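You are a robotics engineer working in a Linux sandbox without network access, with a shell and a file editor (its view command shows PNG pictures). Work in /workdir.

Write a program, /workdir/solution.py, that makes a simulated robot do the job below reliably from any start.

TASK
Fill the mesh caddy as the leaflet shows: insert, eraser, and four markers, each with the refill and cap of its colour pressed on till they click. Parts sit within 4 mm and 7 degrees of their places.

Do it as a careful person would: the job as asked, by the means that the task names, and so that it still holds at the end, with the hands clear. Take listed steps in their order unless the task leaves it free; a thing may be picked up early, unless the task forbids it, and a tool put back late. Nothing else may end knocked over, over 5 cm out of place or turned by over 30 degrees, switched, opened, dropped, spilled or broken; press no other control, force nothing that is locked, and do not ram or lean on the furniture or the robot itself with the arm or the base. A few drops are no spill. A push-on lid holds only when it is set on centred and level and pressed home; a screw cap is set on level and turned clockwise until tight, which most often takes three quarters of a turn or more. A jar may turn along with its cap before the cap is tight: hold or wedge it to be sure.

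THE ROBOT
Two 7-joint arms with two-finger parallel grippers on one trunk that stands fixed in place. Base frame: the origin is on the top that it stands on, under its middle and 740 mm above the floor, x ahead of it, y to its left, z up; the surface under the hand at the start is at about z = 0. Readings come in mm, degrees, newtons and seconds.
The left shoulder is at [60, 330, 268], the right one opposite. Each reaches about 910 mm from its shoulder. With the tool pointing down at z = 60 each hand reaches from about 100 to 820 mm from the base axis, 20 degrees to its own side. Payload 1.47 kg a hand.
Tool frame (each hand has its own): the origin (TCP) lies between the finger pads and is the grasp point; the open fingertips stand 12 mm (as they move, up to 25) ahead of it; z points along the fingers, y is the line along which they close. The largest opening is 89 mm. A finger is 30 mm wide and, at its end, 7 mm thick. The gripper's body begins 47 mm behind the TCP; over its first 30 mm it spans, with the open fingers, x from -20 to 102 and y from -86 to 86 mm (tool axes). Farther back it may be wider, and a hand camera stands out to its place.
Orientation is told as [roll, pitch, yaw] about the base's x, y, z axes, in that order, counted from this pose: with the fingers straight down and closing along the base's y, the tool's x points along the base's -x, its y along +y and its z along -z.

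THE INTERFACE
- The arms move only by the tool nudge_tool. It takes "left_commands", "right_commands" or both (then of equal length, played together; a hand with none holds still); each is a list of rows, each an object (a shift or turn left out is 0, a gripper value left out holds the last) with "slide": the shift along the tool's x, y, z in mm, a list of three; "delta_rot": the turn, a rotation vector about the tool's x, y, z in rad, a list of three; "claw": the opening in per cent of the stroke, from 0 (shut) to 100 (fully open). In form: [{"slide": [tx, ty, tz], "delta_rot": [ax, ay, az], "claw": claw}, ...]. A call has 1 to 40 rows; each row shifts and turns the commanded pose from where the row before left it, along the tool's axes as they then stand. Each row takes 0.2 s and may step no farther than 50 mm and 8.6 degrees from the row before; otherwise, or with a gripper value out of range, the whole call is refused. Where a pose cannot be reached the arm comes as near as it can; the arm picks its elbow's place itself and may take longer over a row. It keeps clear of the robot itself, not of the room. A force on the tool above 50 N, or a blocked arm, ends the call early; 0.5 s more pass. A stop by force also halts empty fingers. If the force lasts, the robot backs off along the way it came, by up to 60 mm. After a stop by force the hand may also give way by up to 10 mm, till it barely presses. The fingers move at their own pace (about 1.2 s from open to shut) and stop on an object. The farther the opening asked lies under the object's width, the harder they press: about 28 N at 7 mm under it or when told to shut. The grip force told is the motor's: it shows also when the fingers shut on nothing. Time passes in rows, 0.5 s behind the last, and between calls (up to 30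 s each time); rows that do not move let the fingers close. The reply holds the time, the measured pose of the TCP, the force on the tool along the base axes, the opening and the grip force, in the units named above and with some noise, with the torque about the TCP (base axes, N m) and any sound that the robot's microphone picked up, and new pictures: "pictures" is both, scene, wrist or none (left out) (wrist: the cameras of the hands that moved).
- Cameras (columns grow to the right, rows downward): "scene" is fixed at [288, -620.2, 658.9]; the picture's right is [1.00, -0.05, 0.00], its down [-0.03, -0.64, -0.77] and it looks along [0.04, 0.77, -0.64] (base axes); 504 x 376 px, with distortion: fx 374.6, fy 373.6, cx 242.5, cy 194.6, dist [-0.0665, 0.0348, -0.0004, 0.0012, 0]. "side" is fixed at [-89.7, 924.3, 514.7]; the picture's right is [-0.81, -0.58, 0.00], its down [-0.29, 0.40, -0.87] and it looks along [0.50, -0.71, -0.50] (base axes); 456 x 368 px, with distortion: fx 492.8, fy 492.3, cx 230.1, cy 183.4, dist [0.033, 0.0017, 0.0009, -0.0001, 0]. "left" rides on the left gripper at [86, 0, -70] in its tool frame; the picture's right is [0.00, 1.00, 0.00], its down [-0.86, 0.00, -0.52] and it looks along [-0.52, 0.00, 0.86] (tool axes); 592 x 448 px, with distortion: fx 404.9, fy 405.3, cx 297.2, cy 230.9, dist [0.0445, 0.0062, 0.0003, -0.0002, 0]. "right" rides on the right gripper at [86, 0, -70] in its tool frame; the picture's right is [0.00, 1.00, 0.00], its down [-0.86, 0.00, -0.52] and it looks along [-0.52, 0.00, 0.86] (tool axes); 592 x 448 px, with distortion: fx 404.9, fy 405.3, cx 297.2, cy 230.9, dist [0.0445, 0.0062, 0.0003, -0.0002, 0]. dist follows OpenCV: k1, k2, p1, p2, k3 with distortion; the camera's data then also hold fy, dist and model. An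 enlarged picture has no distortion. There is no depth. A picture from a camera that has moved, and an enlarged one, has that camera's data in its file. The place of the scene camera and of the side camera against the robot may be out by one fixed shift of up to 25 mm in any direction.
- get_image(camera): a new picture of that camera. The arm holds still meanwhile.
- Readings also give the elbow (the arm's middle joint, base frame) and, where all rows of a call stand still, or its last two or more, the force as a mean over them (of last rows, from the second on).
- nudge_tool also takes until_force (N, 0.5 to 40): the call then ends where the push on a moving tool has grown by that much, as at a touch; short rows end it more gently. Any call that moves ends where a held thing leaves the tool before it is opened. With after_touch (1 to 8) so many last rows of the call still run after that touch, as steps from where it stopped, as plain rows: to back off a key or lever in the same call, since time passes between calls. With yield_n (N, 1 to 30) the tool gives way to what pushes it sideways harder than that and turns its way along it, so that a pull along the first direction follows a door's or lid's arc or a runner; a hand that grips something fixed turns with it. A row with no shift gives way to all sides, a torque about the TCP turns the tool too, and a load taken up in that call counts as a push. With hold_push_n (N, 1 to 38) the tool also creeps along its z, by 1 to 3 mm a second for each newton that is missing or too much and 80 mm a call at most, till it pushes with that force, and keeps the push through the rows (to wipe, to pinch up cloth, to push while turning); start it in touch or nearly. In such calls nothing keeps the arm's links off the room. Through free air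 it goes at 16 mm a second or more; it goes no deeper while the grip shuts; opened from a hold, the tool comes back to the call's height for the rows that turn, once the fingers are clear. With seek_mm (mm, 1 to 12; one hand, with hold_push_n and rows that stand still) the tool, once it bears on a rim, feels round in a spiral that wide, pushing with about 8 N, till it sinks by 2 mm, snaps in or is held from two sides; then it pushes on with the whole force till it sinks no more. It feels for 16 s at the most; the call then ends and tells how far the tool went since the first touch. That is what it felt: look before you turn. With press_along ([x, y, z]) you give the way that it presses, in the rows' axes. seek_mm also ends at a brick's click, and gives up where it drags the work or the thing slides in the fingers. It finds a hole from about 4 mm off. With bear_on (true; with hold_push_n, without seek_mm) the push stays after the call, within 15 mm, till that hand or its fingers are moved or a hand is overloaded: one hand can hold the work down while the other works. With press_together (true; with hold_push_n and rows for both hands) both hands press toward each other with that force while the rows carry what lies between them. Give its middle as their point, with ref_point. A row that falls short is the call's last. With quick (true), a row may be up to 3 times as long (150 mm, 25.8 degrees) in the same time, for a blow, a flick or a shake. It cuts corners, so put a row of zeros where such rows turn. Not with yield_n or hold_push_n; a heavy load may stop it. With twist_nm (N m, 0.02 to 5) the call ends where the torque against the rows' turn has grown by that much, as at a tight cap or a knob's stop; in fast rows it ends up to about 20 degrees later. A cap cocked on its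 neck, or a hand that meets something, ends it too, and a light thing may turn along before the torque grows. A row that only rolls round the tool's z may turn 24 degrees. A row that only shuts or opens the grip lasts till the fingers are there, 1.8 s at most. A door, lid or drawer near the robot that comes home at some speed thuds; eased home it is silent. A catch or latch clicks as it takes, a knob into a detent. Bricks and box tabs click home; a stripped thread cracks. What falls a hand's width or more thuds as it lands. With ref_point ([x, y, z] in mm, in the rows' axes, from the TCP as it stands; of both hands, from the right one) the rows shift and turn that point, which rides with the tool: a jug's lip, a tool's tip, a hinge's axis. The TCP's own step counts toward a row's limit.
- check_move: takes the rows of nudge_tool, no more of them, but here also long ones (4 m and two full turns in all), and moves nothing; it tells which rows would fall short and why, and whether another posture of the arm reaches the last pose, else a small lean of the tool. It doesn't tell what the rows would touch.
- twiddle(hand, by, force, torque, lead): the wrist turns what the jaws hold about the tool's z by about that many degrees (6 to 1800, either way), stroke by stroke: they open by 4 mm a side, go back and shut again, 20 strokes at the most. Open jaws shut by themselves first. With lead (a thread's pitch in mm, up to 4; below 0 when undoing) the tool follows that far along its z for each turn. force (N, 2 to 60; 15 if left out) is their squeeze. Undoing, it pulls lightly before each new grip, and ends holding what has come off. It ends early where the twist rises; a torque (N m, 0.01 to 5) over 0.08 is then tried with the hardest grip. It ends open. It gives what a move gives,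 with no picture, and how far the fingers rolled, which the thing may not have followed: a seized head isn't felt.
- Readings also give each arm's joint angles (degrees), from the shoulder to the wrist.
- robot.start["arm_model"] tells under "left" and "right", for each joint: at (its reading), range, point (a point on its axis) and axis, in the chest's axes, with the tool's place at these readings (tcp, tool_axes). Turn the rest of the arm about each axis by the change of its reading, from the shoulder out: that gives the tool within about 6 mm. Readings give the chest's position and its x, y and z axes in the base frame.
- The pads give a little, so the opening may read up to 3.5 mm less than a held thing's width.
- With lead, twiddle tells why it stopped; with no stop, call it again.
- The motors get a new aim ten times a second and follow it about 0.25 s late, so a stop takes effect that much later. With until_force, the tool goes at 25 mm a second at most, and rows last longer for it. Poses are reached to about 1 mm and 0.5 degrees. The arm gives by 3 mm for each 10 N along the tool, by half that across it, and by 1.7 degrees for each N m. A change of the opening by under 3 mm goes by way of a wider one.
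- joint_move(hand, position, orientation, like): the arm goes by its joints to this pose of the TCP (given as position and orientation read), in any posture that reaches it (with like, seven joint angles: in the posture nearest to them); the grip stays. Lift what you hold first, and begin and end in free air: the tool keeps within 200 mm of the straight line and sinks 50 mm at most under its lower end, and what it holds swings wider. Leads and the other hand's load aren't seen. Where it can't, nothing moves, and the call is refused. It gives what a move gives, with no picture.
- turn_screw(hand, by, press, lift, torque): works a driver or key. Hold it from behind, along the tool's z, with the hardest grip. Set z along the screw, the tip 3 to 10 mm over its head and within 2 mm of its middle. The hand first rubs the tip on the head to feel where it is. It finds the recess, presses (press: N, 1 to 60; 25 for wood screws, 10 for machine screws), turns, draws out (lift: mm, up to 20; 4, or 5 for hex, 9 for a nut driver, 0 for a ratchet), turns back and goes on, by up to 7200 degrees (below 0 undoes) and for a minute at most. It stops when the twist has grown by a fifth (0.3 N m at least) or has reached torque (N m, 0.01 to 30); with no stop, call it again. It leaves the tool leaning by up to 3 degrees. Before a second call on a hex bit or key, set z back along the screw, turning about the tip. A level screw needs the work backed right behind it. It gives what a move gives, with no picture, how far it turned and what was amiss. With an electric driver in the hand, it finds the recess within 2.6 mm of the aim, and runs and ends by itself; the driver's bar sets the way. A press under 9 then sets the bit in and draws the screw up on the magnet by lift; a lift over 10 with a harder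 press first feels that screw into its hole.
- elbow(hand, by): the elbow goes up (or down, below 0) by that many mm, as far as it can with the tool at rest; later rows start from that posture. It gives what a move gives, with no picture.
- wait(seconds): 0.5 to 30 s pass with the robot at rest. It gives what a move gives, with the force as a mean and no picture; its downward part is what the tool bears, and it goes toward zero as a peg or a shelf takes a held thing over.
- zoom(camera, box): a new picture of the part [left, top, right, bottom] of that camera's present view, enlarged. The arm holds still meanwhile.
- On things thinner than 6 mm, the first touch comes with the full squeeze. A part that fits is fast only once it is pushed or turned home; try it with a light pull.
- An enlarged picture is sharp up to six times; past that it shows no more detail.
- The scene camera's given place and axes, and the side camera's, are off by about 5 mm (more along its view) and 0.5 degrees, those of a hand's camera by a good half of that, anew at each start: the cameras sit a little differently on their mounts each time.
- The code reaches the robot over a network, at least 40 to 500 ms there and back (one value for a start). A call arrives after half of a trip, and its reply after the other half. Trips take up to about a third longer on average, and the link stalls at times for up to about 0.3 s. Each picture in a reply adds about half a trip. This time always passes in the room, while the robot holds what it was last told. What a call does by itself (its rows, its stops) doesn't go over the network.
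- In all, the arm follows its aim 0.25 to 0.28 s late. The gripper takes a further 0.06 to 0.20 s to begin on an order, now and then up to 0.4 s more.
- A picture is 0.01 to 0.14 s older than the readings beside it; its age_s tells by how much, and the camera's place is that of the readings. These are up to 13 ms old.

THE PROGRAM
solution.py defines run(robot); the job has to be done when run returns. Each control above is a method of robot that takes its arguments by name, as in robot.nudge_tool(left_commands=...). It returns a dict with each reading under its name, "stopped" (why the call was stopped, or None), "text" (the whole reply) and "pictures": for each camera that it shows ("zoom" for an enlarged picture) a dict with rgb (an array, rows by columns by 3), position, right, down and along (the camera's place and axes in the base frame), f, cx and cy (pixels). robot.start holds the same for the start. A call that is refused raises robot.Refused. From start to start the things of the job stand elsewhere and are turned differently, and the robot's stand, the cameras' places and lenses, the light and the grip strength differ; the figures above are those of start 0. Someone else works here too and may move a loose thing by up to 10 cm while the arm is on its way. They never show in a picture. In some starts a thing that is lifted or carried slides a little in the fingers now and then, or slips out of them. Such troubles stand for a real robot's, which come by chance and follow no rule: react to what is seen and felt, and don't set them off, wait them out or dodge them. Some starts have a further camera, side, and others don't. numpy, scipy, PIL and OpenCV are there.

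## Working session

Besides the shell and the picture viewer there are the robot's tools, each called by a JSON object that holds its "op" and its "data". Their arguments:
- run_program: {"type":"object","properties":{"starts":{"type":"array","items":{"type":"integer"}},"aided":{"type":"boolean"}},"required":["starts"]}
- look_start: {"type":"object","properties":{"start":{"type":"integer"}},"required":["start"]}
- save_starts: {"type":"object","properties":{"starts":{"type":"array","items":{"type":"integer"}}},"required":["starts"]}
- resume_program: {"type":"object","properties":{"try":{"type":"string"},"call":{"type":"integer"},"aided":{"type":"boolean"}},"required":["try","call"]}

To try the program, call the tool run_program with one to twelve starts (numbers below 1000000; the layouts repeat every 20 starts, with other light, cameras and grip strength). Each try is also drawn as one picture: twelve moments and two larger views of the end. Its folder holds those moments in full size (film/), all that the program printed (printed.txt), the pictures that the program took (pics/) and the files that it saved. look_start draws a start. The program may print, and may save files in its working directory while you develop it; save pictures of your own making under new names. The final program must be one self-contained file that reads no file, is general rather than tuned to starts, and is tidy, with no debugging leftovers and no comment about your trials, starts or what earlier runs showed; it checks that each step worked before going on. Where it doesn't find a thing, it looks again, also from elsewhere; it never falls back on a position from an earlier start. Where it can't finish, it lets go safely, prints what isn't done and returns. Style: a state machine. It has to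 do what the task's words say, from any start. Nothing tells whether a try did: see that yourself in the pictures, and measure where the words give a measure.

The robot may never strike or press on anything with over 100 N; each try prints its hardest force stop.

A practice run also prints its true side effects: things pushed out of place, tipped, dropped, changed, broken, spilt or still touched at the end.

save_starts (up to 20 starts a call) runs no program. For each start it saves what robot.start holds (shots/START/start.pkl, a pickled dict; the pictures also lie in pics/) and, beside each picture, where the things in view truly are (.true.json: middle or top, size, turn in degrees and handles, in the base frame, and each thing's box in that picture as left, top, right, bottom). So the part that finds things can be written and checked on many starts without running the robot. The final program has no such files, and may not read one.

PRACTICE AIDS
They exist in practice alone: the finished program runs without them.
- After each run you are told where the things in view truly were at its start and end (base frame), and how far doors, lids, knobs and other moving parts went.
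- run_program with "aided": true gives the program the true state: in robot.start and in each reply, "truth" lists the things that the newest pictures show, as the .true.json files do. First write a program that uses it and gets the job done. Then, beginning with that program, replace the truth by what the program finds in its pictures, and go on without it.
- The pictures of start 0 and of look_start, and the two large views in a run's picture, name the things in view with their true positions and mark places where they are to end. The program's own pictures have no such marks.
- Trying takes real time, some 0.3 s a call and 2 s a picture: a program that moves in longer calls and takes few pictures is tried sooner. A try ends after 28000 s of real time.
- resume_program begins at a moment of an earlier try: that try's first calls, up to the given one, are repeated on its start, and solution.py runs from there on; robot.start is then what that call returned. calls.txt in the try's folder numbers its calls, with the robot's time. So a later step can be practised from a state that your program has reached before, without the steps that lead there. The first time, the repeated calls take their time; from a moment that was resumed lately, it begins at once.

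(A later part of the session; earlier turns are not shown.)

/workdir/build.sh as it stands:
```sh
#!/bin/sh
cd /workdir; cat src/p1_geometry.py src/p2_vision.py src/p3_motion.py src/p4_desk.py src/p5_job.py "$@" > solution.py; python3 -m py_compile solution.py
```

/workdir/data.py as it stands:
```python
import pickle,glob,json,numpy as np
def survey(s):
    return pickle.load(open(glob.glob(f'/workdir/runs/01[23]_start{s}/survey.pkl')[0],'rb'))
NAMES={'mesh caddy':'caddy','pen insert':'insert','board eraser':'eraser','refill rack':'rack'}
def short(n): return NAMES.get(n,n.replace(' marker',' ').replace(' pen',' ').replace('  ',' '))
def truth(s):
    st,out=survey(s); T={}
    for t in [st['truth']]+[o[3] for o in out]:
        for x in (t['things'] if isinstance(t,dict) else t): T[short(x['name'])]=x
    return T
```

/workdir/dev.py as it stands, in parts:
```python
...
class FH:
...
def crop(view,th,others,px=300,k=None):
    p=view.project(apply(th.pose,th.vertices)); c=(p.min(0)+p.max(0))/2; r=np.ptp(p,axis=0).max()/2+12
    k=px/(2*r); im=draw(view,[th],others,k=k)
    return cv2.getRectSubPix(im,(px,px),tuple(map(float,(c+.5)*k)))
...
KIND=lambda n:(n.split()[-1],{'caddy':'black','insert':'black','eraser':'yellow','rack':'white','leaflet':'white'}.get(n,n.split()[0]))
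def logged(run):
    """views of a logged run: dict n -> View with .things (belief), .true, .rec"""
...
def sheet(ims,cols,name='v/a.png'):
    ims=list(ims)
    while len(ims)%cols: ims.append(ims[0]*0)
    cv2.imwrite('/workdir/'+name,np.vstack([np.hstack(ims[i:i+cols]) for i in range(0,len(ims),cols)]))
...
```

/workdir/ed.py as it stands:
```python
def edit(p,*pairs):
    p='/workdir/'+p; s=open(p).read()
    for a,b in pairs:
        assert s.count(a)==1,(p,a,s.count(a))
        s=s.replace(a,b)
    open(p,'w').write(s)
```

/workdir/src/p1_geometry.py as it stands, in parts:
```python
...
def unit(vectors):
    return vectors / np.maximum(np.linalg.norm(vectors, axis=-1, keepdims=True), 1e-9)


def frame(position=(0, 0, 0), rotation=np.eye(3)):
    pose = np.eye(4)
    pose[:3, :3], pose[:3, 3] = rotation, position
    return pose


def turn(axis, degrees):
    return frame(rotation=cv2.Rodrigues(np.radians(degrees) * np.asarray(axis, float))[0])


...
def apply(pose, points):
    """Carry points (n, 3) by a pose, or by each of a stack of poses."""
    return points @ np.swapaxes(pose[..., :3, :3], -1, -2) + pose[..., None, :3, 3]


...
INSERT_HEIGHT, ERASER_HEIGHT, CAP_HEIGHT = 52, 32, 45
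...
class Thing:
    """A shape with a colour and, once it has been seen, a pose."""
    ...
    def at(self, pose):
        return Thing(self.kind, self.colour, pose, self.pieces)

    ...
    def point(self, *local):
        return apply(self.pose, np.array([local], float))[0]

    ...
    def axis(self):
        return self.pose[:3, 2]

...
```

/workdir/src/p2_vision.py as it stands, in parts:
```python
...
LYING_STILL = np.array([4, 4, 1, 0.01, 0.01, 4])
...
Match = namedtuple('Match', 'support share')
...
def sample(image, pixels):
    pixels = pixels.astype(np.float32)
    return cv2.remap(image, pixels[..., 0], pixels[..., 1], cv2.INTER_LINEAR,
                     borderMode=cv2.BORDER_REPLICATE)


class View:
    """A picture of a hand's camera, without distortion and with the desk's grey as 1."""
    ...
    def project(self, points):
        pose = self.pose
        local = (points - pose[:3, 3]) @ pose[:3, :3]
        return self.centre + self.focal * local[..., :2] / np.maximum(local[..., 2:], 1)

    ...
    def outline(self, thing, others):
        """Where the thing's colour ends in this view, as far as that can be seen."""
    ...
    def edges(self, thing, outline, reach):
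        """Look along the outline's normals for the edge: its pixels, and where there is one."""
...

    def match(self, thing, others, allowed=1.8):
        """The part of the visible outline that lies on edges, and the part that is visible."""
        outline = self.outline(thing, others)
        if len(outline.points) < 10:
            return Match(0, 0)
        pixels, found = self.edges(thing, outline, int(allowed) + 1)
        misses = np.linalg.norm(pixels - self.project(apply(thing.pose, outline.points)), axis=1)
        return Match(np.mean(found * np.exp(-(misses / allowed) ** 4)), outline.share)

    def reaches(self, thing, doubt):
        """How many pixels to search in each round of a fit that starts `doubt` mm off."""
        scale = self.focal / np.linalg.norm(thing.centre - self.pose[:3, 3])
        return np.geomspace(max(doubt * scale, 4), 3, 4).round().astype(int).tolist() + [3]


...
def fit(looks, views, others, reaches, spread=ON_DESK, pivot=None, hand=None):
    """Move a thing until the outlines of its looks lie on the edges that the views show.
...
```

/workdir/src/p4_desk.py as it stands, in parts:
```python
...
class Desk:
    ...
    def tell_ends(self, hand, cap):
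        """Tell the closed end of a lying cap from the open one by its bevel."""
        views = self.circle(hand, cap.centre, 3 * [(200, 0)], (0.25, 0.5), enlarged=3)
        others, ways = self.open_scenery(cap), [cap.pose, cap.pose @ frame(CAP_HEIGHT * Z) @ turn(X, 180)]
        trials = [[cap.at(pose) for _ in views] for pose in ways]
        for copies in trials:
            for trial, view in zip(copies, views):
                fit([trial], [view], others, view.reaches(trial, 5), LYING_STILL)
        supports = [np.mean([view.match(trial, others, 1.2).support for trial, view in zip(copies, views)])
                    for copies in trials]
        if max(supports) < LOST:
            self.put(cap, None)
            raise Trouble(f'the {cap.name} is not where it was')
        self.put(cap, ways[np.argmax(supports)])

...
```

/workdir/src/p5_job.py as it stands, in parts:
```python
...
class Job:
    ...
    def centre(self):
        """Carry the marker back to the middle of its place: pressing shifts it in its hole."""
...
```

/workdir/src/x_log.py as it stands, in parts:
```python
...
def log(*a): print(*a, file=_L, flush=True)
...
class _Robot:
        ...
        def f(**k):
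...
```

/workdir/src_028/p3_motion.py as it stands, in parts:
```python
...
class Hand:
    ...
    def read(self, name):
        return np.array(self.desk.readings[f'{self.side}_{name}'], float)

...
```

```bash
cd /workdir; grep -n "TROUBLE\|DROP" runs/029_start212/log.txt | cut -c1-150; n=$(grep -n "DROP blue cap" runs/029_start212/log.txt | cut -d: -f1); sed -n "$n,+50p" runs/029_start212/log.txt | cut -c1-200
```

```text
27:    DROP insert f=0.65 at [230.0,-35.0,216.0]
28:  TROUBLE injected drop
33:  TROUBLE the insert is not in the caddy
169:    DROP green barrel f=0.74 at [399.0,69.0,179.0]
171:  TROUBLE injected drop
179:  TROUBLE the green barrel is not in the insert
297:    DROP green refill f=0.98 at [322.0,-30.0,197.0]
298:  TROUBLE injected drop
304:  TROUBLE the black cap is not where it was
314:  TROUBLE the green refill is not in the green barrel
416:    DROP blue cap f=0.85 at [327.0,16.0,188.0]
418:  TROUBLE injected drop
423:  TROUBLE the blue cap is not in the blue barrel
528:  TROUBLE the blue cap does not go into the blue barrel
630:  TROUBLE the blue cap does not go into the blue barrel
709:  TROUBLE the blue cap does not go into the blue barrel
788:  TROUBLE the blue cap does not go into the blue barrel
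889:  TROUBLE the blue cap does not go into the blue barrel
968:  TROUBLE the blue cap does not go into the blue barrel
1047:  TROUBLE the blue cap does not go into the blue barrel
    DROP blue cap f=0.85 at [327.0,16.0,188.0]
    #981 nudge_tool t=1837.6 stopped=None heard=thud
  TROUBLE injected drop
#982 t=1839.2 r=1670 recover blue cap left w=0.0 F=[-1.0,-0.5,-0.5]
#982 t=1839.2 r=1670 choose blue cap left w=0.0 F=[-1.0,-0.5,-0.5]
#982 t=1839.2 r=1670 revisit blue cap left w=0.0 F=[-1.0,-0.5,-0.5]
    v174 refine blue cap [0.20,0.78] [354.8,-7.6,111.8] ERR[37.8,-159.6,100.8] tilt 0.0/90
  TROUBLE the blue cap is not in the blue barrel
#989 t=1849.7 r=1678 recover blue cap left w=88.6 F=[-0.1,0.4,0.4]
#989 t=1849.7 r=1678 survey blue cap left w=88.6 F=[-0.1,0.4,0.4]
    search 6 unknown []
#1010 t=1884.6 r=1702 choose blue cap left w=88.6 F=[0.6,0.5,0.0]
#1010 t=1884.6 r=1702 examine blue cap left w=88.6 F=[0.6,0.5,0.0]
    find_fallen blue cap views=4 q=0.97 ('[317.0,152.0,11.0]', 'ERR[-0.5,-0.1,0.3] tilt 89.6/90')
    v184 located blue cap stray=False [316.0,152.0,11.0] up=[-1.0,0.0,-0.0] ERR[-0.8,0.2,0.2] tilt 90.0/90
#1051 t=1954.0 r=1742 choose blue cap left w=88.6 F=[0.1,-0.6,0.5]
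#1051 t=1954.0 r=1744 measure blue cap left w=88.6 F=[0.1,-0.6,0.5]
    v190 refine caddy [0.88,0.63] [355.4,29.0,22.7] ERR[0.4,-1.0,0.7] yaw -0.6 tilt 0
    v190 refine insert [0.71,0.16] [370.6,0.4,30.0] ERR[-0.4,-0.6,-0.0] yaw -0.3 tilt 180
    v190 refine black barrel [0.96,0.19] [419.5,26.2,51.6] ERR[-0.5,-0.8,-0.4] tilt 0.0/0
    v190 refine red barrel [1.00,0.23] [386.8,9.2,51.6] ERR[-0.2,0.2,-0.4] tilt 0.0/0
    v190 refine blue barrel [0.87,0.43] [353.8,-8.4,51.6] ERR[-0.2,-0.4,-0.4] tilt 0.0/0
    v190 refine green barrel [0.80,0.43] [322.2,-25.8,51.6] ERR[-0.8,0.2,-0.4] tilt 0.0/0
    v190 refine black refill [0.00,0.00] [419.3,26.2,79.7] ERR[-0.7,-0.8,-0.3] tilt 0.0/0
    v190 refine red refill [0.00,0.00] [386.5,9.2,79.7] ERR[-0.5,0.2,-0.3] tilt 0.0/0
    v190 refine blue refill [0.99,0.46] [353.8,-8.4,79.7] ERR[-0.2,-0.4,-0.3] tilt 0.0/0
    v190 refine green refill [0.95,0.49] [322.2,-25.8,79.7] ERR[-0.8,0.2,-0.3] tilt 0.0/0
    v190 refine black cap [0.91,0.65] [419.3,26.2,111.8] ERR[-0.7,-0.8,-0.2] tilt 0.0/0
    v190 refine red cap [0.93,0.86] [386.6,9.2,111.8] ERR[-0.4,0.2,-0.2] tilt 0.0/0
#1060 t=1969.4 r=1757 approach blue cap left w=88.6 F=[1.2,-0.5,0.0]
    #1061 ODD joint_move 6.3s from [40.0,6.0,4.0,112.0,5.0,79.0,-152.0] like [60.0,1.0,-11.0,101.0,1.0,63.0,-49.0] got [44.0,1.0,6.0,101.0,0.0,63.0,-48.0]
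    v192 refine blue cap [0.94,1.00] [316.9,151.7,11.2] ERR[-0.1,-0.3,0.2] tilt 90.0/90
#1070 t=1993.3 r=1770 grip blue cap left w=32.3 F=[1.3,-0.2,-0.5]
    settle [0.2,0.1,-0.1]
#1073 t=2000.1 r=1773 lift blue cap left w=22.0 F=[-0.6,-0.7,0.4] lean=-60
#1075 t=2004.4 r=1777 carry blue cap left w=22.0 F=[-0.7,-0.1,-0.2]
    v193 hold 0.41 change [-0.2,-0.3,-0.1] before ERR[-0.4,-1.0,1.4] tilt 0.1/179 after ERR[-0.6,-1.1,1.8] tilt 0.1/179
    v193 refine blue barrel [0.00,0.00] [353.8,-8.4,51.6] ERR[-0.2,-0.4,-0.4] tilt 0.0/0
    v194 hold 0.16 change [-0.1,-0.1,-0.0] before ERR[-0.9,-0.7,0.9] tilt 0.1/179 after ERR[-0.9,-0.7,1.0] tilt 0.1/179
    v194 refine blue barrel [0.00,0.00] [353.8,-8.4,51.6] ERR[-0.2,-0.4,-0.4] tilt 0.0/0
#1085 t=2020.4 r=1793 align blue cap left w=22.0 F=[-0.5,-0.2,-0.1] lean=-60
    v195 hold 0.04 change [-0.0,-0.0,-0.0] before ERR[-0.6,-0.5,1.1] tilt 0.1/179 after ERR[-0.6,-0.5,1.2] tilt 0.1/179
    v195 refine blue barrel [0.00,0.00] [353.8,-8.4,51.6] ERR[-0.2,-0.4,-0.4] tilt 0.0/0
    settle [-0.3,-0.3,-0.6]
#1089 t=2025.2 r=1798 lower blue cap left w=22.0 F=[0.4,0.0,-0.6] over=44.6 misses=0
    #1090 nudge_tool t=2027.3 stopped=stopped in row 6 (left hand): the force on the tool changed by as much as was asked; the commanded pose now li heard=None
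#1091 t=2028.3 r=1801 align blue cap left w=22.0 F=[-0.3,0.1,0.2] lean=-60
    v196 hold 0.03 change [-0.0,-0.0,-0.0] before ERR[-0.8,-0.6,0.8] tilt 0.1/179 after ERR[-0.8,-0.6,0.8] tilt 0.1/179
    v196 refine blue barrel [0.00,0.00] [353.8,-8.4,51.6] ERR[-0.2,-0.4,-0.4] tilt 0.0/0
    settle [-0.4,0.2,-0.0]
#1094 t=2031.8 r=1805 lower blue cap left w=22.0 F=[0.8,-0.3,0.0] over=44.0 misses=1
```

```bash
cd /workdir; cat > t24.py <<'E'
from dev import *
ims=[]
for run,ns in (('029_start201',(210,211,212)),('029_start212',(185,186,187))):
    V=logged(run)
    for n in ns:
        v=V[n]; print(run,n,v.rgb.shape,v.focal)
        im=np.clip(v.rgb[...,::-1]*140,0,255).astype(np.uint8)
        ims.append(cv2.resize(im,(500,378)))
sheet(ims,3)
E
OMP_NUM_THREADS=1 python3 t24.py; grep -l " examine " runs/02[0-5]*/log.txt; grep -c " examine .* cap" runs/02[79]*/log.txt | grep -v ":0"
```

```text
029_start201 210 (450, 592, 3) 1213.7
029_start201 211 (450, 592, 3) 1213.7
029_start201 212 (450, 592, 3) 1213.7
029_start212 185 (450, 592, 3) 1213.7
029_start212 186 (450, 592, 3) 1213.7
029_start212 187 (450, 592, 3) 1213.7
runs/020_start2/log.txt
runs/022_start2/log.txt
runs/024_start22/log.txt
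runs/025_start30/log.txt
runs/027_start104/log.txt:1
runs/027_start112/log.txt:2
runs/029_start200/log.txt:1
runs/029_start201/log.txt:1
runs/029_start203/log.txt:1
runs/029_start204/log.txt:2
runs/029_start212/log.txt:2
runs/029_start214/log.txt:2
runs/029_start217/log.txt:2
```

View /workdir/v/a.png

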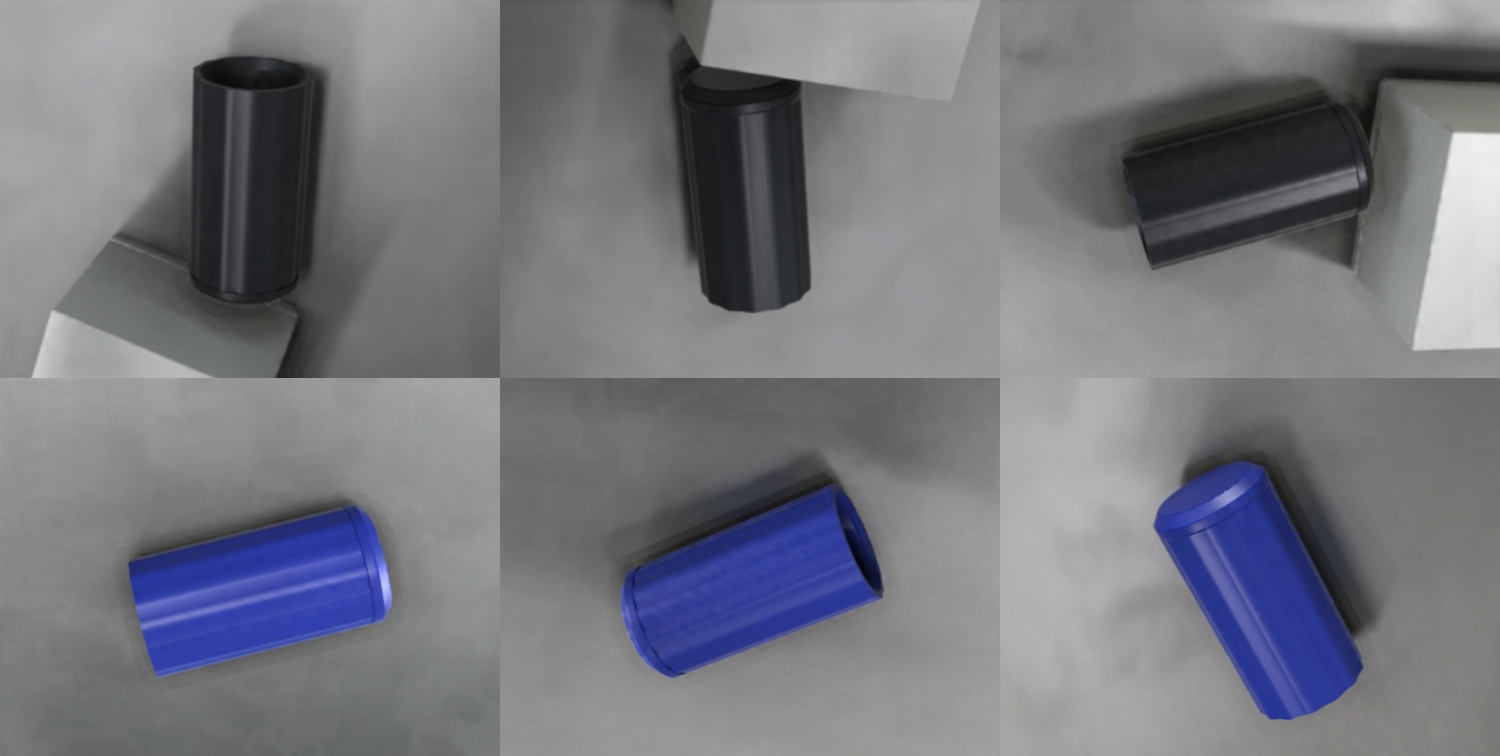

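```bash
cd /workdir; cat > t24.py <<'E'
from dev import *
import itertools
cases=[]
for path in sorted(glob.glob('runs/02[0-9]_*/log.txt')):
    txt=open(path).read()
    if ' examine ' not in txt: continue
    run=path.split('/')[1]; V=logged(run)
    zs=[n for n,v in V.items() if v.focal>1000]
    for i in range(0,len(zs)-2,3):
        vs=[V[n] for n in zs[i:i+3]]
        caps=[t for n,t in vs[0].things.items() if t.kind=='cap' and not t.upright]
        if not caps: continue
        cap=min(caps,key=lambda t:np.linalg.norm(vs[0].project(t.centre[None])[0]-vs[0].centre))
        # truth of the direction: how it was held later
        later=[(v.rec['hold'],v.tool,v.rec['truth'].get(cap.name)) for n,v in V.items() if n>zs[i+2] and v.rec['load']==cap.name]
        after=V[zs[i+2]+1].things.get(cap.name) if zs[i+2]+1 in V else None
        cases.append((run,zs[i],vs,cap,after,later[0][2] and later[0][2]['tilt'] if later else None))
pickle.dump([(r,n,[dict(rgb=v.rgb,rec={k:x for k,x in v.rec.items() if k!='png'}) for v in vs],c.name,c.pose,a and a.pose,t) for r,n,vs,c,a,t in cases],open('v/ends.pkl','wb'))
for run,n,views,cap,after,tilt in cases:
    others=[t for k,t in views[0].things.items() if k!=cap.name]
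    ways=[cap.pose, cap.pose @ frame(CAP_HEIGHT * Z) @ turn(X, 180)]
    trials = [[cap.at(pose) for _ in views] for pose in ways]
    for copies in trials:
        for trial, view in zip(copies, views):
            fit([trial], [view], others, view.reaches(trial, 5), LYING_STILL)
    S=[[round(view.match(trial, others, 1.2).support,2) for trial, view in zip(copies, views)] for copies in trials]
    print(run,n,cap.name,S,'chosen',after and int(after.axis@cap.axis<0),'tilt when held',tilt,views[0].rec['truth'].get(cap.name))
E
OMP_NUM_THREADS=1 python3 t24.py | cut -c1-330
```

```text
020_start2 76 black cap [[np.float64(0.64), np.float64(0.96), np.float64(0.87)], [np.float64(0.63), np.float64(0.84), np.float64(0.7)]] chosen 0 tilt when held 0 {'name': 'black pen cap', 'centre': [172.0, -325.0, 11.0], 'size': [23.0, 23.0, 45.0], 'yaw': 74.0, 'tilt': 90, 'foot_top_z': [-5.0, 27.0]}
022_start2 76 black cap [[np.float64(0.85), np.float64(0.91), np.float64(0.98)], [np.float64(0.71), np.float64(0.74), np.float64(0.87)]] chosen 0 tilt when held 0 {'name': 'black pen cap', 'centre': [172.0, -325.0, 11.0], 'size': [23.0, 23.0, 45.0], 'yaw': 74.0, 'tilt': 90, 'foot_top_z': [-5.0, 27.0]}
024_start22 82 black cap [[np.float64(0.89), np.float64(0.9), np.float64(0.97)], [np.float64(0.74), np.float64(0.74), np.float64(0.87)]] chosen 0 tilt when held 0 {'name': 'black pen cap', 'centre': [172.0, -325.0, 11.0], 'size': [23.0, 23.0, 45.0], 'yaw': 74.0, 'tilt': 90, 'foot_top_z': [-5.0, 27.0]}
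025_start30 104 black cap [[np.float64(0.94), np.float64(0.87), np.float64(0.81)], [np.float64(0.83), np.float64(0.82), np.float64(0.83)]] chosen 0 tilt when held 0 {'name': 'black pen cap', 'centre': [193.0, -363.0, 11.0], 'size': [23.0, 23.0, 45.0], 'yaw': -118.0, 'tilt': 90, 'foot_top_z': [-5.0, 28.0]}
027_start104 112 blue cap [[np.float64(0.91), np.float64(0.92), np.float64(0.78)], [np.float64(0.74), np.float64(0.71), np.float64(0.77)]] chosen 0 tilt when held 0 {'name': 'blue pen cap', 'centre': [307.0, -555.0, 11.0], 'size': [23.0, 23.0, 45.0], 'yaw': -8.0, 'tilt': 90, 'foot_top_z': [-2.0, 25.0]}
027_start112 118 black cap [[np.float64(0.91), np.float64(0.89), np.float64(0.68)], [np.float64(0.63), np.float64(0.8), np.float64(0.86)]] chosen 0 tilt when held 0 {'name': 'black pen cap', 'centre': [453.0, -145.0, 11.0], 'size': [23.0, 23.0, 45.0], 'yaw': 21.0, 'tilt': 90, 'foot_top_z': [-1.0, 24.0]}
027_start112 143 blue cap [[np.float64(0.89), np.float64(0.91), np.float64(0.84)], [np.float64(0.72), np.float64(0.76), np.float64(0.72)]] chosen 0 tilt when held None {'name': 'blue pen cap', 'centre': [295.0, 155.0, 11.0], 'size': [23.0, 23.0, 45.0], 'yaw': -83.0, 'tilt': 90, 'foot_top_z': [-4.0, 27.0]}
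029_start200 190 black cap [[np.float64(0.85), np.float64(0.83), np.float64(0.86)], [np.float64(0.69), np.float64(0.78), np.float64(0.81)]] chosen 0 tilt when held 0 {'name': 'black pen cap', 'centre': [267.0, 147.0, 11.0], 'size': [23.0, 23.0, 45.0], 'yaw': -147.0, 'tilt': 90, 'foot_top_z': [-3.0, 26.0]}
029_start201 210 black cap [[np.float64(0.73), np.float64(0.35), np.float64(0.67)], [np.float64(0.71), np.float64(0.29), np.float64(0.64)]] chosen 1 tilt when held 180 {'name': 'black pen cap', 'centre': [242.0, -140.0, 11.0], 'size': [23.0, 23.0, 45.0], 'yaw': -155.0, 'tilt': 90, 'foot_top_z': [-4.0, 26.0]}
029_start204 183 green cap [[np.float64(0.99), np.float64(0.97), np.float64(0.96)], [np.float64(0.91), np.float64(0.85), np.float64(0.83)]] chosen 0 tilt when held 0 {'name': 'green pen cap', 'centre': [297.0, 38.0, 15.0], 'size': [23.0, 23.0, 45.0], 'yaw': -169.0, 'tilt': 89, 'foot_top_z': [1.0, 29.0]}
029_start212 156 black cap [[np.float64(0.84), np.float64(0.59), np.float64(0.75)], [np.float64(0.89), np.float64(0.42), np.float64(0.67)]] chosen 0 tilt when held 0 {'name': 'black pen cap', 'centre': [471.0, -121.0, 11.0], 'size': [23.0, 23.0, 45.0], 'yaw': -100.0, 'tilt': 89, 'foot_top_z': [-3.0, 25.0]}
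029_start212 185 blue cap [[np.float64(0.96), np.float64(0.63), np.float64(0.62)], [np.float64(0.87), np.float64(0.73), np.float64(0.8)]] chosen 1 tilt when held 179 {'name': 'blue pen cap', 'centre': [317.0, 152.0, 11.0], 'size': [23.0, 23.0, 45.0], 'yaw': -139.0, 'tilt': 90, 'foot_top_z': [-3.0, 26.0]}
029_start214 152 red cap [[np.float64(0.96), np.float64(0.9), np.float64(0.82)], [np.float64(0.74), np.float64(0.77), np.float64(0.76)]] chosen 0 tilt when held 0 {'name': 'red pen cap', 'centre': [257.0, 186.0, 11.0], 'size': [23.0, 23.0, 45.0], 'yaw': 49.0, 'tilt': 90, 'foot_top_z': [-5.0, 27.0]}
029_start214 169 green cap [[np.float64(0.65), np.float64(0.82), np.float64(0.88)], [np.float64(0.73), np.float64(0.86), np.float64(0.68)]] chosen 0 tilt when held 0 {'name': 'green pen cap', 'centre': [184.0, 92.0, 11.0], 'size': [23.0, 23.0, 45.0], 'yaw': 25.0, 'tilt': 90, 'foot_top_z': [-4.0, 27.0]}
029_start217 180 black cap [[np.float64(0.69), np.float64(0.87), np.float64(0.8)], [np.float64(0.51), np.float64(0.8), np.float64(0.82)]] chosen 0 tilt when held 0 {'name': 'black pen cap', 'centre': [509.0, -129.0, 11.0], 'size': [23.0, 23.0, 45.0], 'yaw': 170.0, 'tilt': 90, 'foot_top_z': [-4.0, 27.0]}
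029_start217 217 blue cap [[np.float64(0.92), np.float64(0.91), np.float64(0.74)], [np.float64(0.79), np.float64(0.86), np.float64(0.71)]] chosen 0 tilt when held 0 {'name': 'blue pen cap', 'centre': [242.0, -1.0, 11.0], 'size': [23.0, 23.0, 45.0], 'yaw': 75.0, 'tilt': 90, 'foot_top_z': [-2.0, 25.0]}
```

```bash
cd /workdir; cat > t25.py <<'E'
from dev import *
data=pickle.load(open('v/ends.pkl','rb'))
def mk(d):
    r=d['rec']; h=FH(r['side']); h.mount=r['mount']; h.opening=r['opening']; P=r['reported']
    v=View(dict(position=P[:3,3],right=P[:3,0],down=P[:3,1],along=P[:3,2],f=r['focal'],cx=r['centre'][0],cy=r['centre'][1],rgb=(d['rgb']*120)),h); v.rgb=d['rgb']
    v.things={n:Thing(*KIND(n),p) for n,p in r['things'].items()}; return v
ims=[]
for run,n,ds,name,pose,_,_ in data:
    views=[mk(d) for d in ds]; cap=views[0].things[name]
    others=[t for k,t in views[0].things.items() if k!=cap.name]
    ways=[cap.pose, cap.pose @ frame(CAP_HEIGHT * Z) @ turn(X, 180)]
    trials = [[cap.at(pose) for _ in views] for pose in ways]
    for copies in trials:
        for trial, view in zip(copies, views):
            fit([trial], [view], others, view.reaches(trial, 5), LYING_STILL)
    out=[]
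    for al in (1.2,2,3,4,5):
        S=np.array([[view.match(trial, others, al).support for trial, view in zip(copies, views)] for copies in trials])
        out.append(np.round(100*(S[0]-S[1])).astype(int).tolist())
    print(run,n,name,*out)
    if run[4:] in ('start201','start212') and run[:3]=='029': ims+= [crop(v,t,others,330) for c in trials for v,t in zip(views,c)]
sheet(ims,6)
E
OMP_NUM_THREADS=1 python3 t25.py
```

```text
020_start2 76 black cap [1, 12, 17] [8, 9, 15] [9, 7, 11] [8, 6, 9] [5, 4, 7]
022_start2 76 black cap [14, 16, 11] [15, 19, 9] [13, 17, 7] [8, 13, 6] [4, 10, 4]
024_start22 82 black cap [14, 16, 10] [4, 21, 8] [0, 21, 7] [-1, 18, 5] [-1, 13, 4]
025_start30 104 black cap [10, 4, -2] [9, 6, 1] [7, 4, 3] [6, 3, 2] [4, 1, 2]
027_start104 112 blue cap [17, 21, 1] [13, 23, -13] [8, 20, -5] [4, 14, 0] [3, 8, 1]
027_start112 118 black cap [27, 9, -18] [24, 8, -9] [16, 8, 3] [11, 7, 5] [8, 4, 3]
027_start112 143 blue cap [16, 15, 12] [11, 14, 20] [7, 10, 19] [4, 7, 17] [3, 4, 12]
029_start200 190 black cap [16, 5, 4] [19, 9, 4] [18, 9, 4] [14, 5, 4] [10, 2, 4]
029_start201 210 black cap [2, 6, 4] [0, 7, 6] [0, 4, 5] [0, 1, 8] [0, 0, 13]
029_start204 183 green cap [8, 12, 13] [7, 10, 11] [8, 8, 11] [7, 6, 8] [5, 4, 4]
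029_start212 156 black cap [-5, 18, 7] [5, 19, 5] [5, 10, 0] [5, 6, -2] [5, 5, -3]
029_start212 185 blue cap [9, -10, -19] [9, 14, -2] [7, 19, 5] [6, 18, 5] [5, 17, 4]
029_start214 152 red cap [22, 14, 6] [21, 10, 10] [16, 8, 11] [9, 7, 8] [5, 5, 5]
029_start214 169 green cap [-8, -4, 20] [6, 2, 15] [15, 5, 9] [17, 5, 5] [16, 4, 3]
029_start217 180 black cap [19, 7, -3] [16, 9, 2] [11, 6, 4] [5, 3, 3] [2, 2, 1]
029_start217 217 blue cap [13, 5, 3] [11, 7, 4] [8, 7, 5] [5, 6, 4] [3, 5, 2]
```

View /workdir/v/a.png

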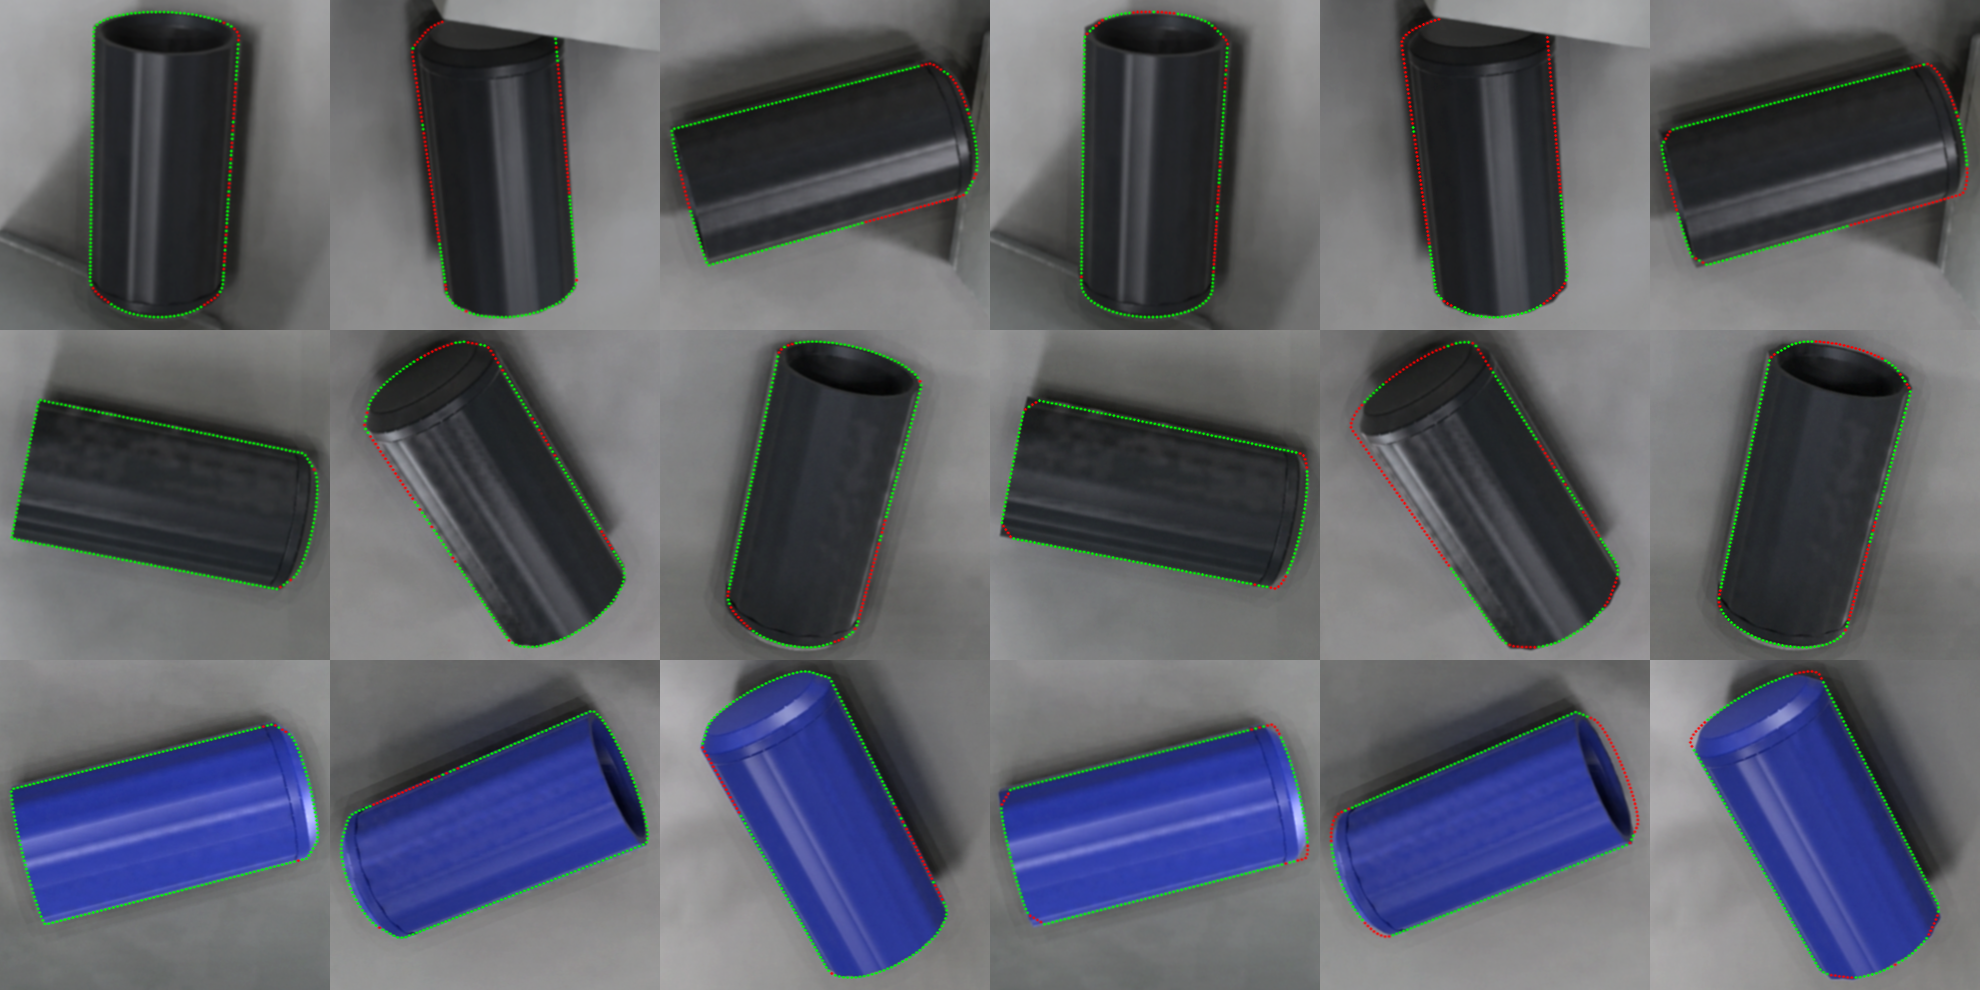

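```bash
cd /workdir; cat > t25.py <<'E'
from dev import *
data=pickle.load(open('v/ends.pkl','rb'))
def mk(d):
    r=d['rec']; h=FH(r['side']); h.mount=r['mount']; h.opening=r['opening']; P=r['reported']
    v=View(dict(position=P[:3,3],right=P[:3,0],down=P[:3,1],along=P[:3,2],f=r['focal'],cx=r['centre'][0],cy=r['centre'][1],rgb=(d['rgb']*120)),h); v.rgb=d['rgb']
    v.things={n:Thing(*KIND(n),p) for n,p in r['things'].items()}; return v
def ends(view,thing,others,allowed):
    o=view.outline(thing,others); px,found=view.edges(thing,o,int(allowed)+1)
    m=np.linalg.norm(px-view.project(apply(thing.pose,o.points)),axis=1); k=np.abs(o.points[:,2]-22.5)>19
    return np.mean((found*np.exp(-(m/allowed)**4))[k])
def face(view,cap,z):
    p=cap.point(0,0,z); n=cap.axis*np.sign(z-10); c=unit(view.pose[:3,3]-p)@n
    pts=apply(cap.pose,np.array([[5*np.cos(a),5*np.sin(a),z] for a in np.arange(0,6.28,.3)]+[[0,0,z]]))
    return round(float(c),2), round(float(np.median(sample(view.rgb,view.project(pts)[None]).max(-1))),2)
for run,n,ds,name,pose,_,_ in data:
    views=[mk(d) for d in ds]; cap=views[0].things[name]
    others=[t for k,t in views[0].things.items() if k!=cap.name]
    ways=[cap.pose, cap.pose @ frame(CAP_HEIGHT * Z) @ turn(X, 180)]
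    trials = [[cap.at(pose) for _ in views] for pose in ways]
    for copies in trials:
        for trial, view in zip(copies, views):
            fit([trial], [view], others, view.reaches(trial, 5), LYING_STILL)
    out=[]
    for al in (2,3,4):
        S=np.array([[ends(view,trial, others, al) for trial, view in zip(copies, views)] for copies in trials])
        out.append(np.round(100*(S[0]-S[1])).astype(int).tolist())
    print(run,name,*out,'open',[f for v,t in zip(views,trials[0]) for f in [face(v,t,0)] if f[0]>0.15],'closed',[f for v,t in zip(views,trials[0]) for f in [face(v,t,45)] if f[0]>0.15])
E
OMP_NUM_THREADS=1 python3 t25.py
```

```text
020_start2 black cap [24, 20, 33] [17, 16, 26] [12, 13, 19] open [] closed [(0.33, 0.27), (0.28, 0.24)]
022_start2 black cap [51, 44, 21] [47, 39, 16] [36, 31, 13] open [] closed []
024_start22 black cap [28, 50, 19] [21, 48, 16] [18, 41, 13] open [] closed []
025_start30 black cap [22, 22, 3] [17, 17, 8] [13, 14, 4] open [(0.29, 0.09)] closed []
027_start104 blue cap [28, 53, 21] [18, 45, 15] [9, 31, 10] open [(0.26, 0.62), (0.18, 0.46)] closed [(0.27, 0.63)]
027_start112 black cap [41, 17, 16] [25, 16, 16] [14, 16, 13] open [(0.3, 0.13)] closed [(0.31, 0.27)]
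027_start112 blue cap [24, 32, 47] [15, 23, 44] [10, 16, 37] open [(0.33, 0.34), (0.17, 0.33)] closed [(0.24, 0.97)]
029_start200 black cap [43, 19, 9] [39, 20, 9] [31, 11, 10] open [(0.35, 0.2)] closed [(0.28, 0.3)]
029_start201 black cap [2, 19, 15] [0, 13, 14] [1, 8, 16] open [(0.29, 0.19)] closed [(0.31, 0.34)]
029_start204 green cap [14, 21, 25] [14, 16, 23] [12, 13, 17] open [] closed [(0.16, 0.67)]
029_start212 black cap [16, 27, 14] [13, 20, 5] [12, 17, 3] open [(0.33, 0.18)] closed [(0.28, 0.25)]
029_start212 blue cap [20, 49, 22] [17, 47, 17] [14, 42, 13] open [(0.19, 0.53)] closed [(0.24, 0.94)]
029_start214 red cap [47, 24, 21] [36, 19, 22] [20, 15, 16] open [(0.18, 0.57), (0.37, 0.67)] closed []
029_start214 green cap [46, 4, 33] [44, 11, 19] [42, 12, 11] open [] closed [(0.34, 0.54)]
029_start217 black cap [32, 20, 5] [19, 13, 10] [9, 7, 7] open [(0.26, 0.14), (0.16, 0.21)] closed [(0.35, 0.27)]
029_start217 blue cap [25, 16, 36] [17, 16, 20] [10, 13, 12] open [(0.34, 0.6)] closed [(0.28, 0.48)]
```

```bash
cd /workdir; python3 - <<'E'
from ed import edit
edit('src/p2_vision.py',('''    def match(self, thing, others, allowed=1.8):
        """The part of the visible outline that lies on edges, and the part that is visible."""
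        outline = self.outline(thing, others)
        if len(outline.points) < 10:
            return Match(0, 0)
        pixels, found = self.edges(thing, outline, int(allowed) + 1)
        misses = np.linalg.norm(pixels - self.project(apply(thing.pose, outline.points)), axis=1)
        return Match(np.mean(found * np.exp(-(misses / allowed) ** 4)), outline.share)
''','''    def match(self, thing, others, allowed=1.8, skip=0):
        """The part of the visible outline that lies on edges, and the part that is visible.

        What is less than `skip` above or below the thing's middle does not count.
        """
        outline = self.outline(thing, others)
        counts = np.abs(outline.points[:, 2] - thing.middle[2]) >= skip
        if counts.sum() < 10:
            return Match(0, 0)
        pixels, found = self.edges(thing, outline, int(allowed) + 1)
        misses = np.linalg.norm(pixels - self.project(apply(thing.pose, outline.points)), axis=1)
        return Match(np.mean(found * np.exp(-(misses / allowed) ** 4), where=counts), outline.share)
'''))
edit('src/p4_desk.py',('''view.match(trial, others, 1.2).support for trial, view in zip(copies, views)])
                    for copies in trials]''','''view.match(trial, others, 2, skip=19).support for trial, view in zip(copies, views)])
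                    for copies in trials]'''))
E
grep -n "TROUBLE\|DROP" runs/029_start208/log.txt | cut -c1-150;  n=$(grep -n "TROUBLE the red refill" runs/029_start208/log.txt | head -1 | cut -d: -f1); sed -n "$((n-14)),+32p" runs/029_start208/log.txt | cut -c1-200
```

```text
29:    DROP insert f=0.75 at [388.0,-305.0,179.0]
30:  TROUBLE injected drop
35:  TROUBLE the insert is not in the caddy
74:  TROUBLE the right arm finds no way to the work
110:  TROUBLE a move of the left hand ended early
116:  TROUBLE the insert is not in the caddy
235:    DROP blue barrel f=0.68 at [399.0,-70.0,159.0]
237:  TROUBLE injected drop
242:  TROUBLE the blue barrel is not in the insert
324:  TROUBLE the red refill is not where it was
333:  TROUBLE the red refill is not where it was
342:  TROUBLE the red refill is not where it was
351:  TROUBLE the red refill is not where it was
360:  TROUBLE the red refill is not where it was
369:  TROUBLE the red refill is not where it was
377:  TROUBLE the red refill is not where it was
385:  TROUBLE the red refill is not where it was
394:  TROUBLE the red refill is not where it was
#753 t=1198.9 r=1269 lower black refill right w=16.7 F=[0.9,0.1,0.0] over=71.2 misses=0
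#755 t=1209.3 r=1278 press black refill right w=16.7 F=[-1.1,2.2,0.1] over=1.2 misses=0
    #756 nudge_tool t=1210.0 stopped=None heard=snap
#757 t=1210.8 r=1280 centre black refill right w=16.7 F=[0.0,-0.5,0.8]
    settle [0.0,0.3,-0.6]
#758 t=1211.8 r=1281 release black refill right w=16.7 F=[-1.0,0.5,-0.5] over=2.3 misses=0
#760 t=1215.4 r=1282 inspect black refill right w=26.0 F=[-0.1,0.2,-0.6]
    v141 refine black refill [0.97,0.38] [447.0,-209.4,79.7] ERR[0.0,-0.4,-0.3] tilt 0.2/0
#764 t=1219.4 r=1286 choose black refill right w=26.0 F=[-0.8,0.7,-0.8]
#764 t=1219.4 r=1289 approach red refill right w=26.0 F=[-0.8,0.7,-0.8]
    v142 review moved blue refill ERR[1.4,0.1,-0.3] tilt 0.0/0 -> ERR[-0.4,-0.4,-0.3] tilt 0.0/0
    v143 review moved green cap ERR[0.0,0.2,-0.5] tilt 0.0/0 -> ERR[-0.1,-1.2,-0.5] tilt 0.0/0
    v143 gone ['red refill']
    search 1 unknown ['red refill']
  TROUBLE the red refill is not where it was
#771 t=1230.6 r=1297 recover red refill right w=26.0 F=[-0.6,-0.7,0.5]
#772 t=1233.6 r=1299 survey red refill right w=26.0 F=[-0.1,-0.4,-0.7]
    search 6 unknown ['red refill']
    search 10 unknown []
#809 t=1288.3 r=1336 choose red refill right w=88.6 F=[-0.3,0.7,0.2]
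#809 t=1288.3 r=1340 approach red refill right w=88.6 F=[-0.3,0.7,0.2]
    #810 ODD joint_move 6.6s from [-71.0,-60.0,-2.0,149.0,14.0,91.0,-71.0] like [-1.0,-27.0,0.0,140.0,0.0,67.0,-96.0] got [-0.0,-27.0,-1.0,140.0,-0.0,67.0,-96.0]
    v155 refine red refill [0.54,0.60] [394.8,-336.6,50.7] ERR[-2.2,-4.6,-0.3] tilt 0.0/6
  TROUBLE the red refill is not where it was
#817 t=1303.9 r=1349 recover red refill right w=26.4 F=[0.4,0.3,0.1]
#818 t=1307.0 r=1350 survey red refill right w=26.4 F=[-0.1,0.5,-0.1]
    search 6 unknown ['red refill']
    search 10 unknown []
#854 t=1358.5 r=1386 choose red refill right w=88.8 F=[-0.8,-0.3,-0.6]
#854 t=1358.5 r=1393 approach red refill right w=88.8 F=[-0.8,-0.3,-0.6]
    #855 ODD joint_move 6.1s from [-71.0,-60.0,-2.0,149.0,14.0,91.0,-72.0] like [-1.0,-27.0,0.0,140.0,0.0,67.0,-96.0] got [-0.0,-27.0,-1.0,140.0,-0.0,67.0,-96.0]
    v167 refine red refill [0.54,0.61] [394.2,-336.8,50.7] ERR[-2.8,-4.8,-0.3] tilt 0.0/6
  TROUBLE the red refill is not where it was
```

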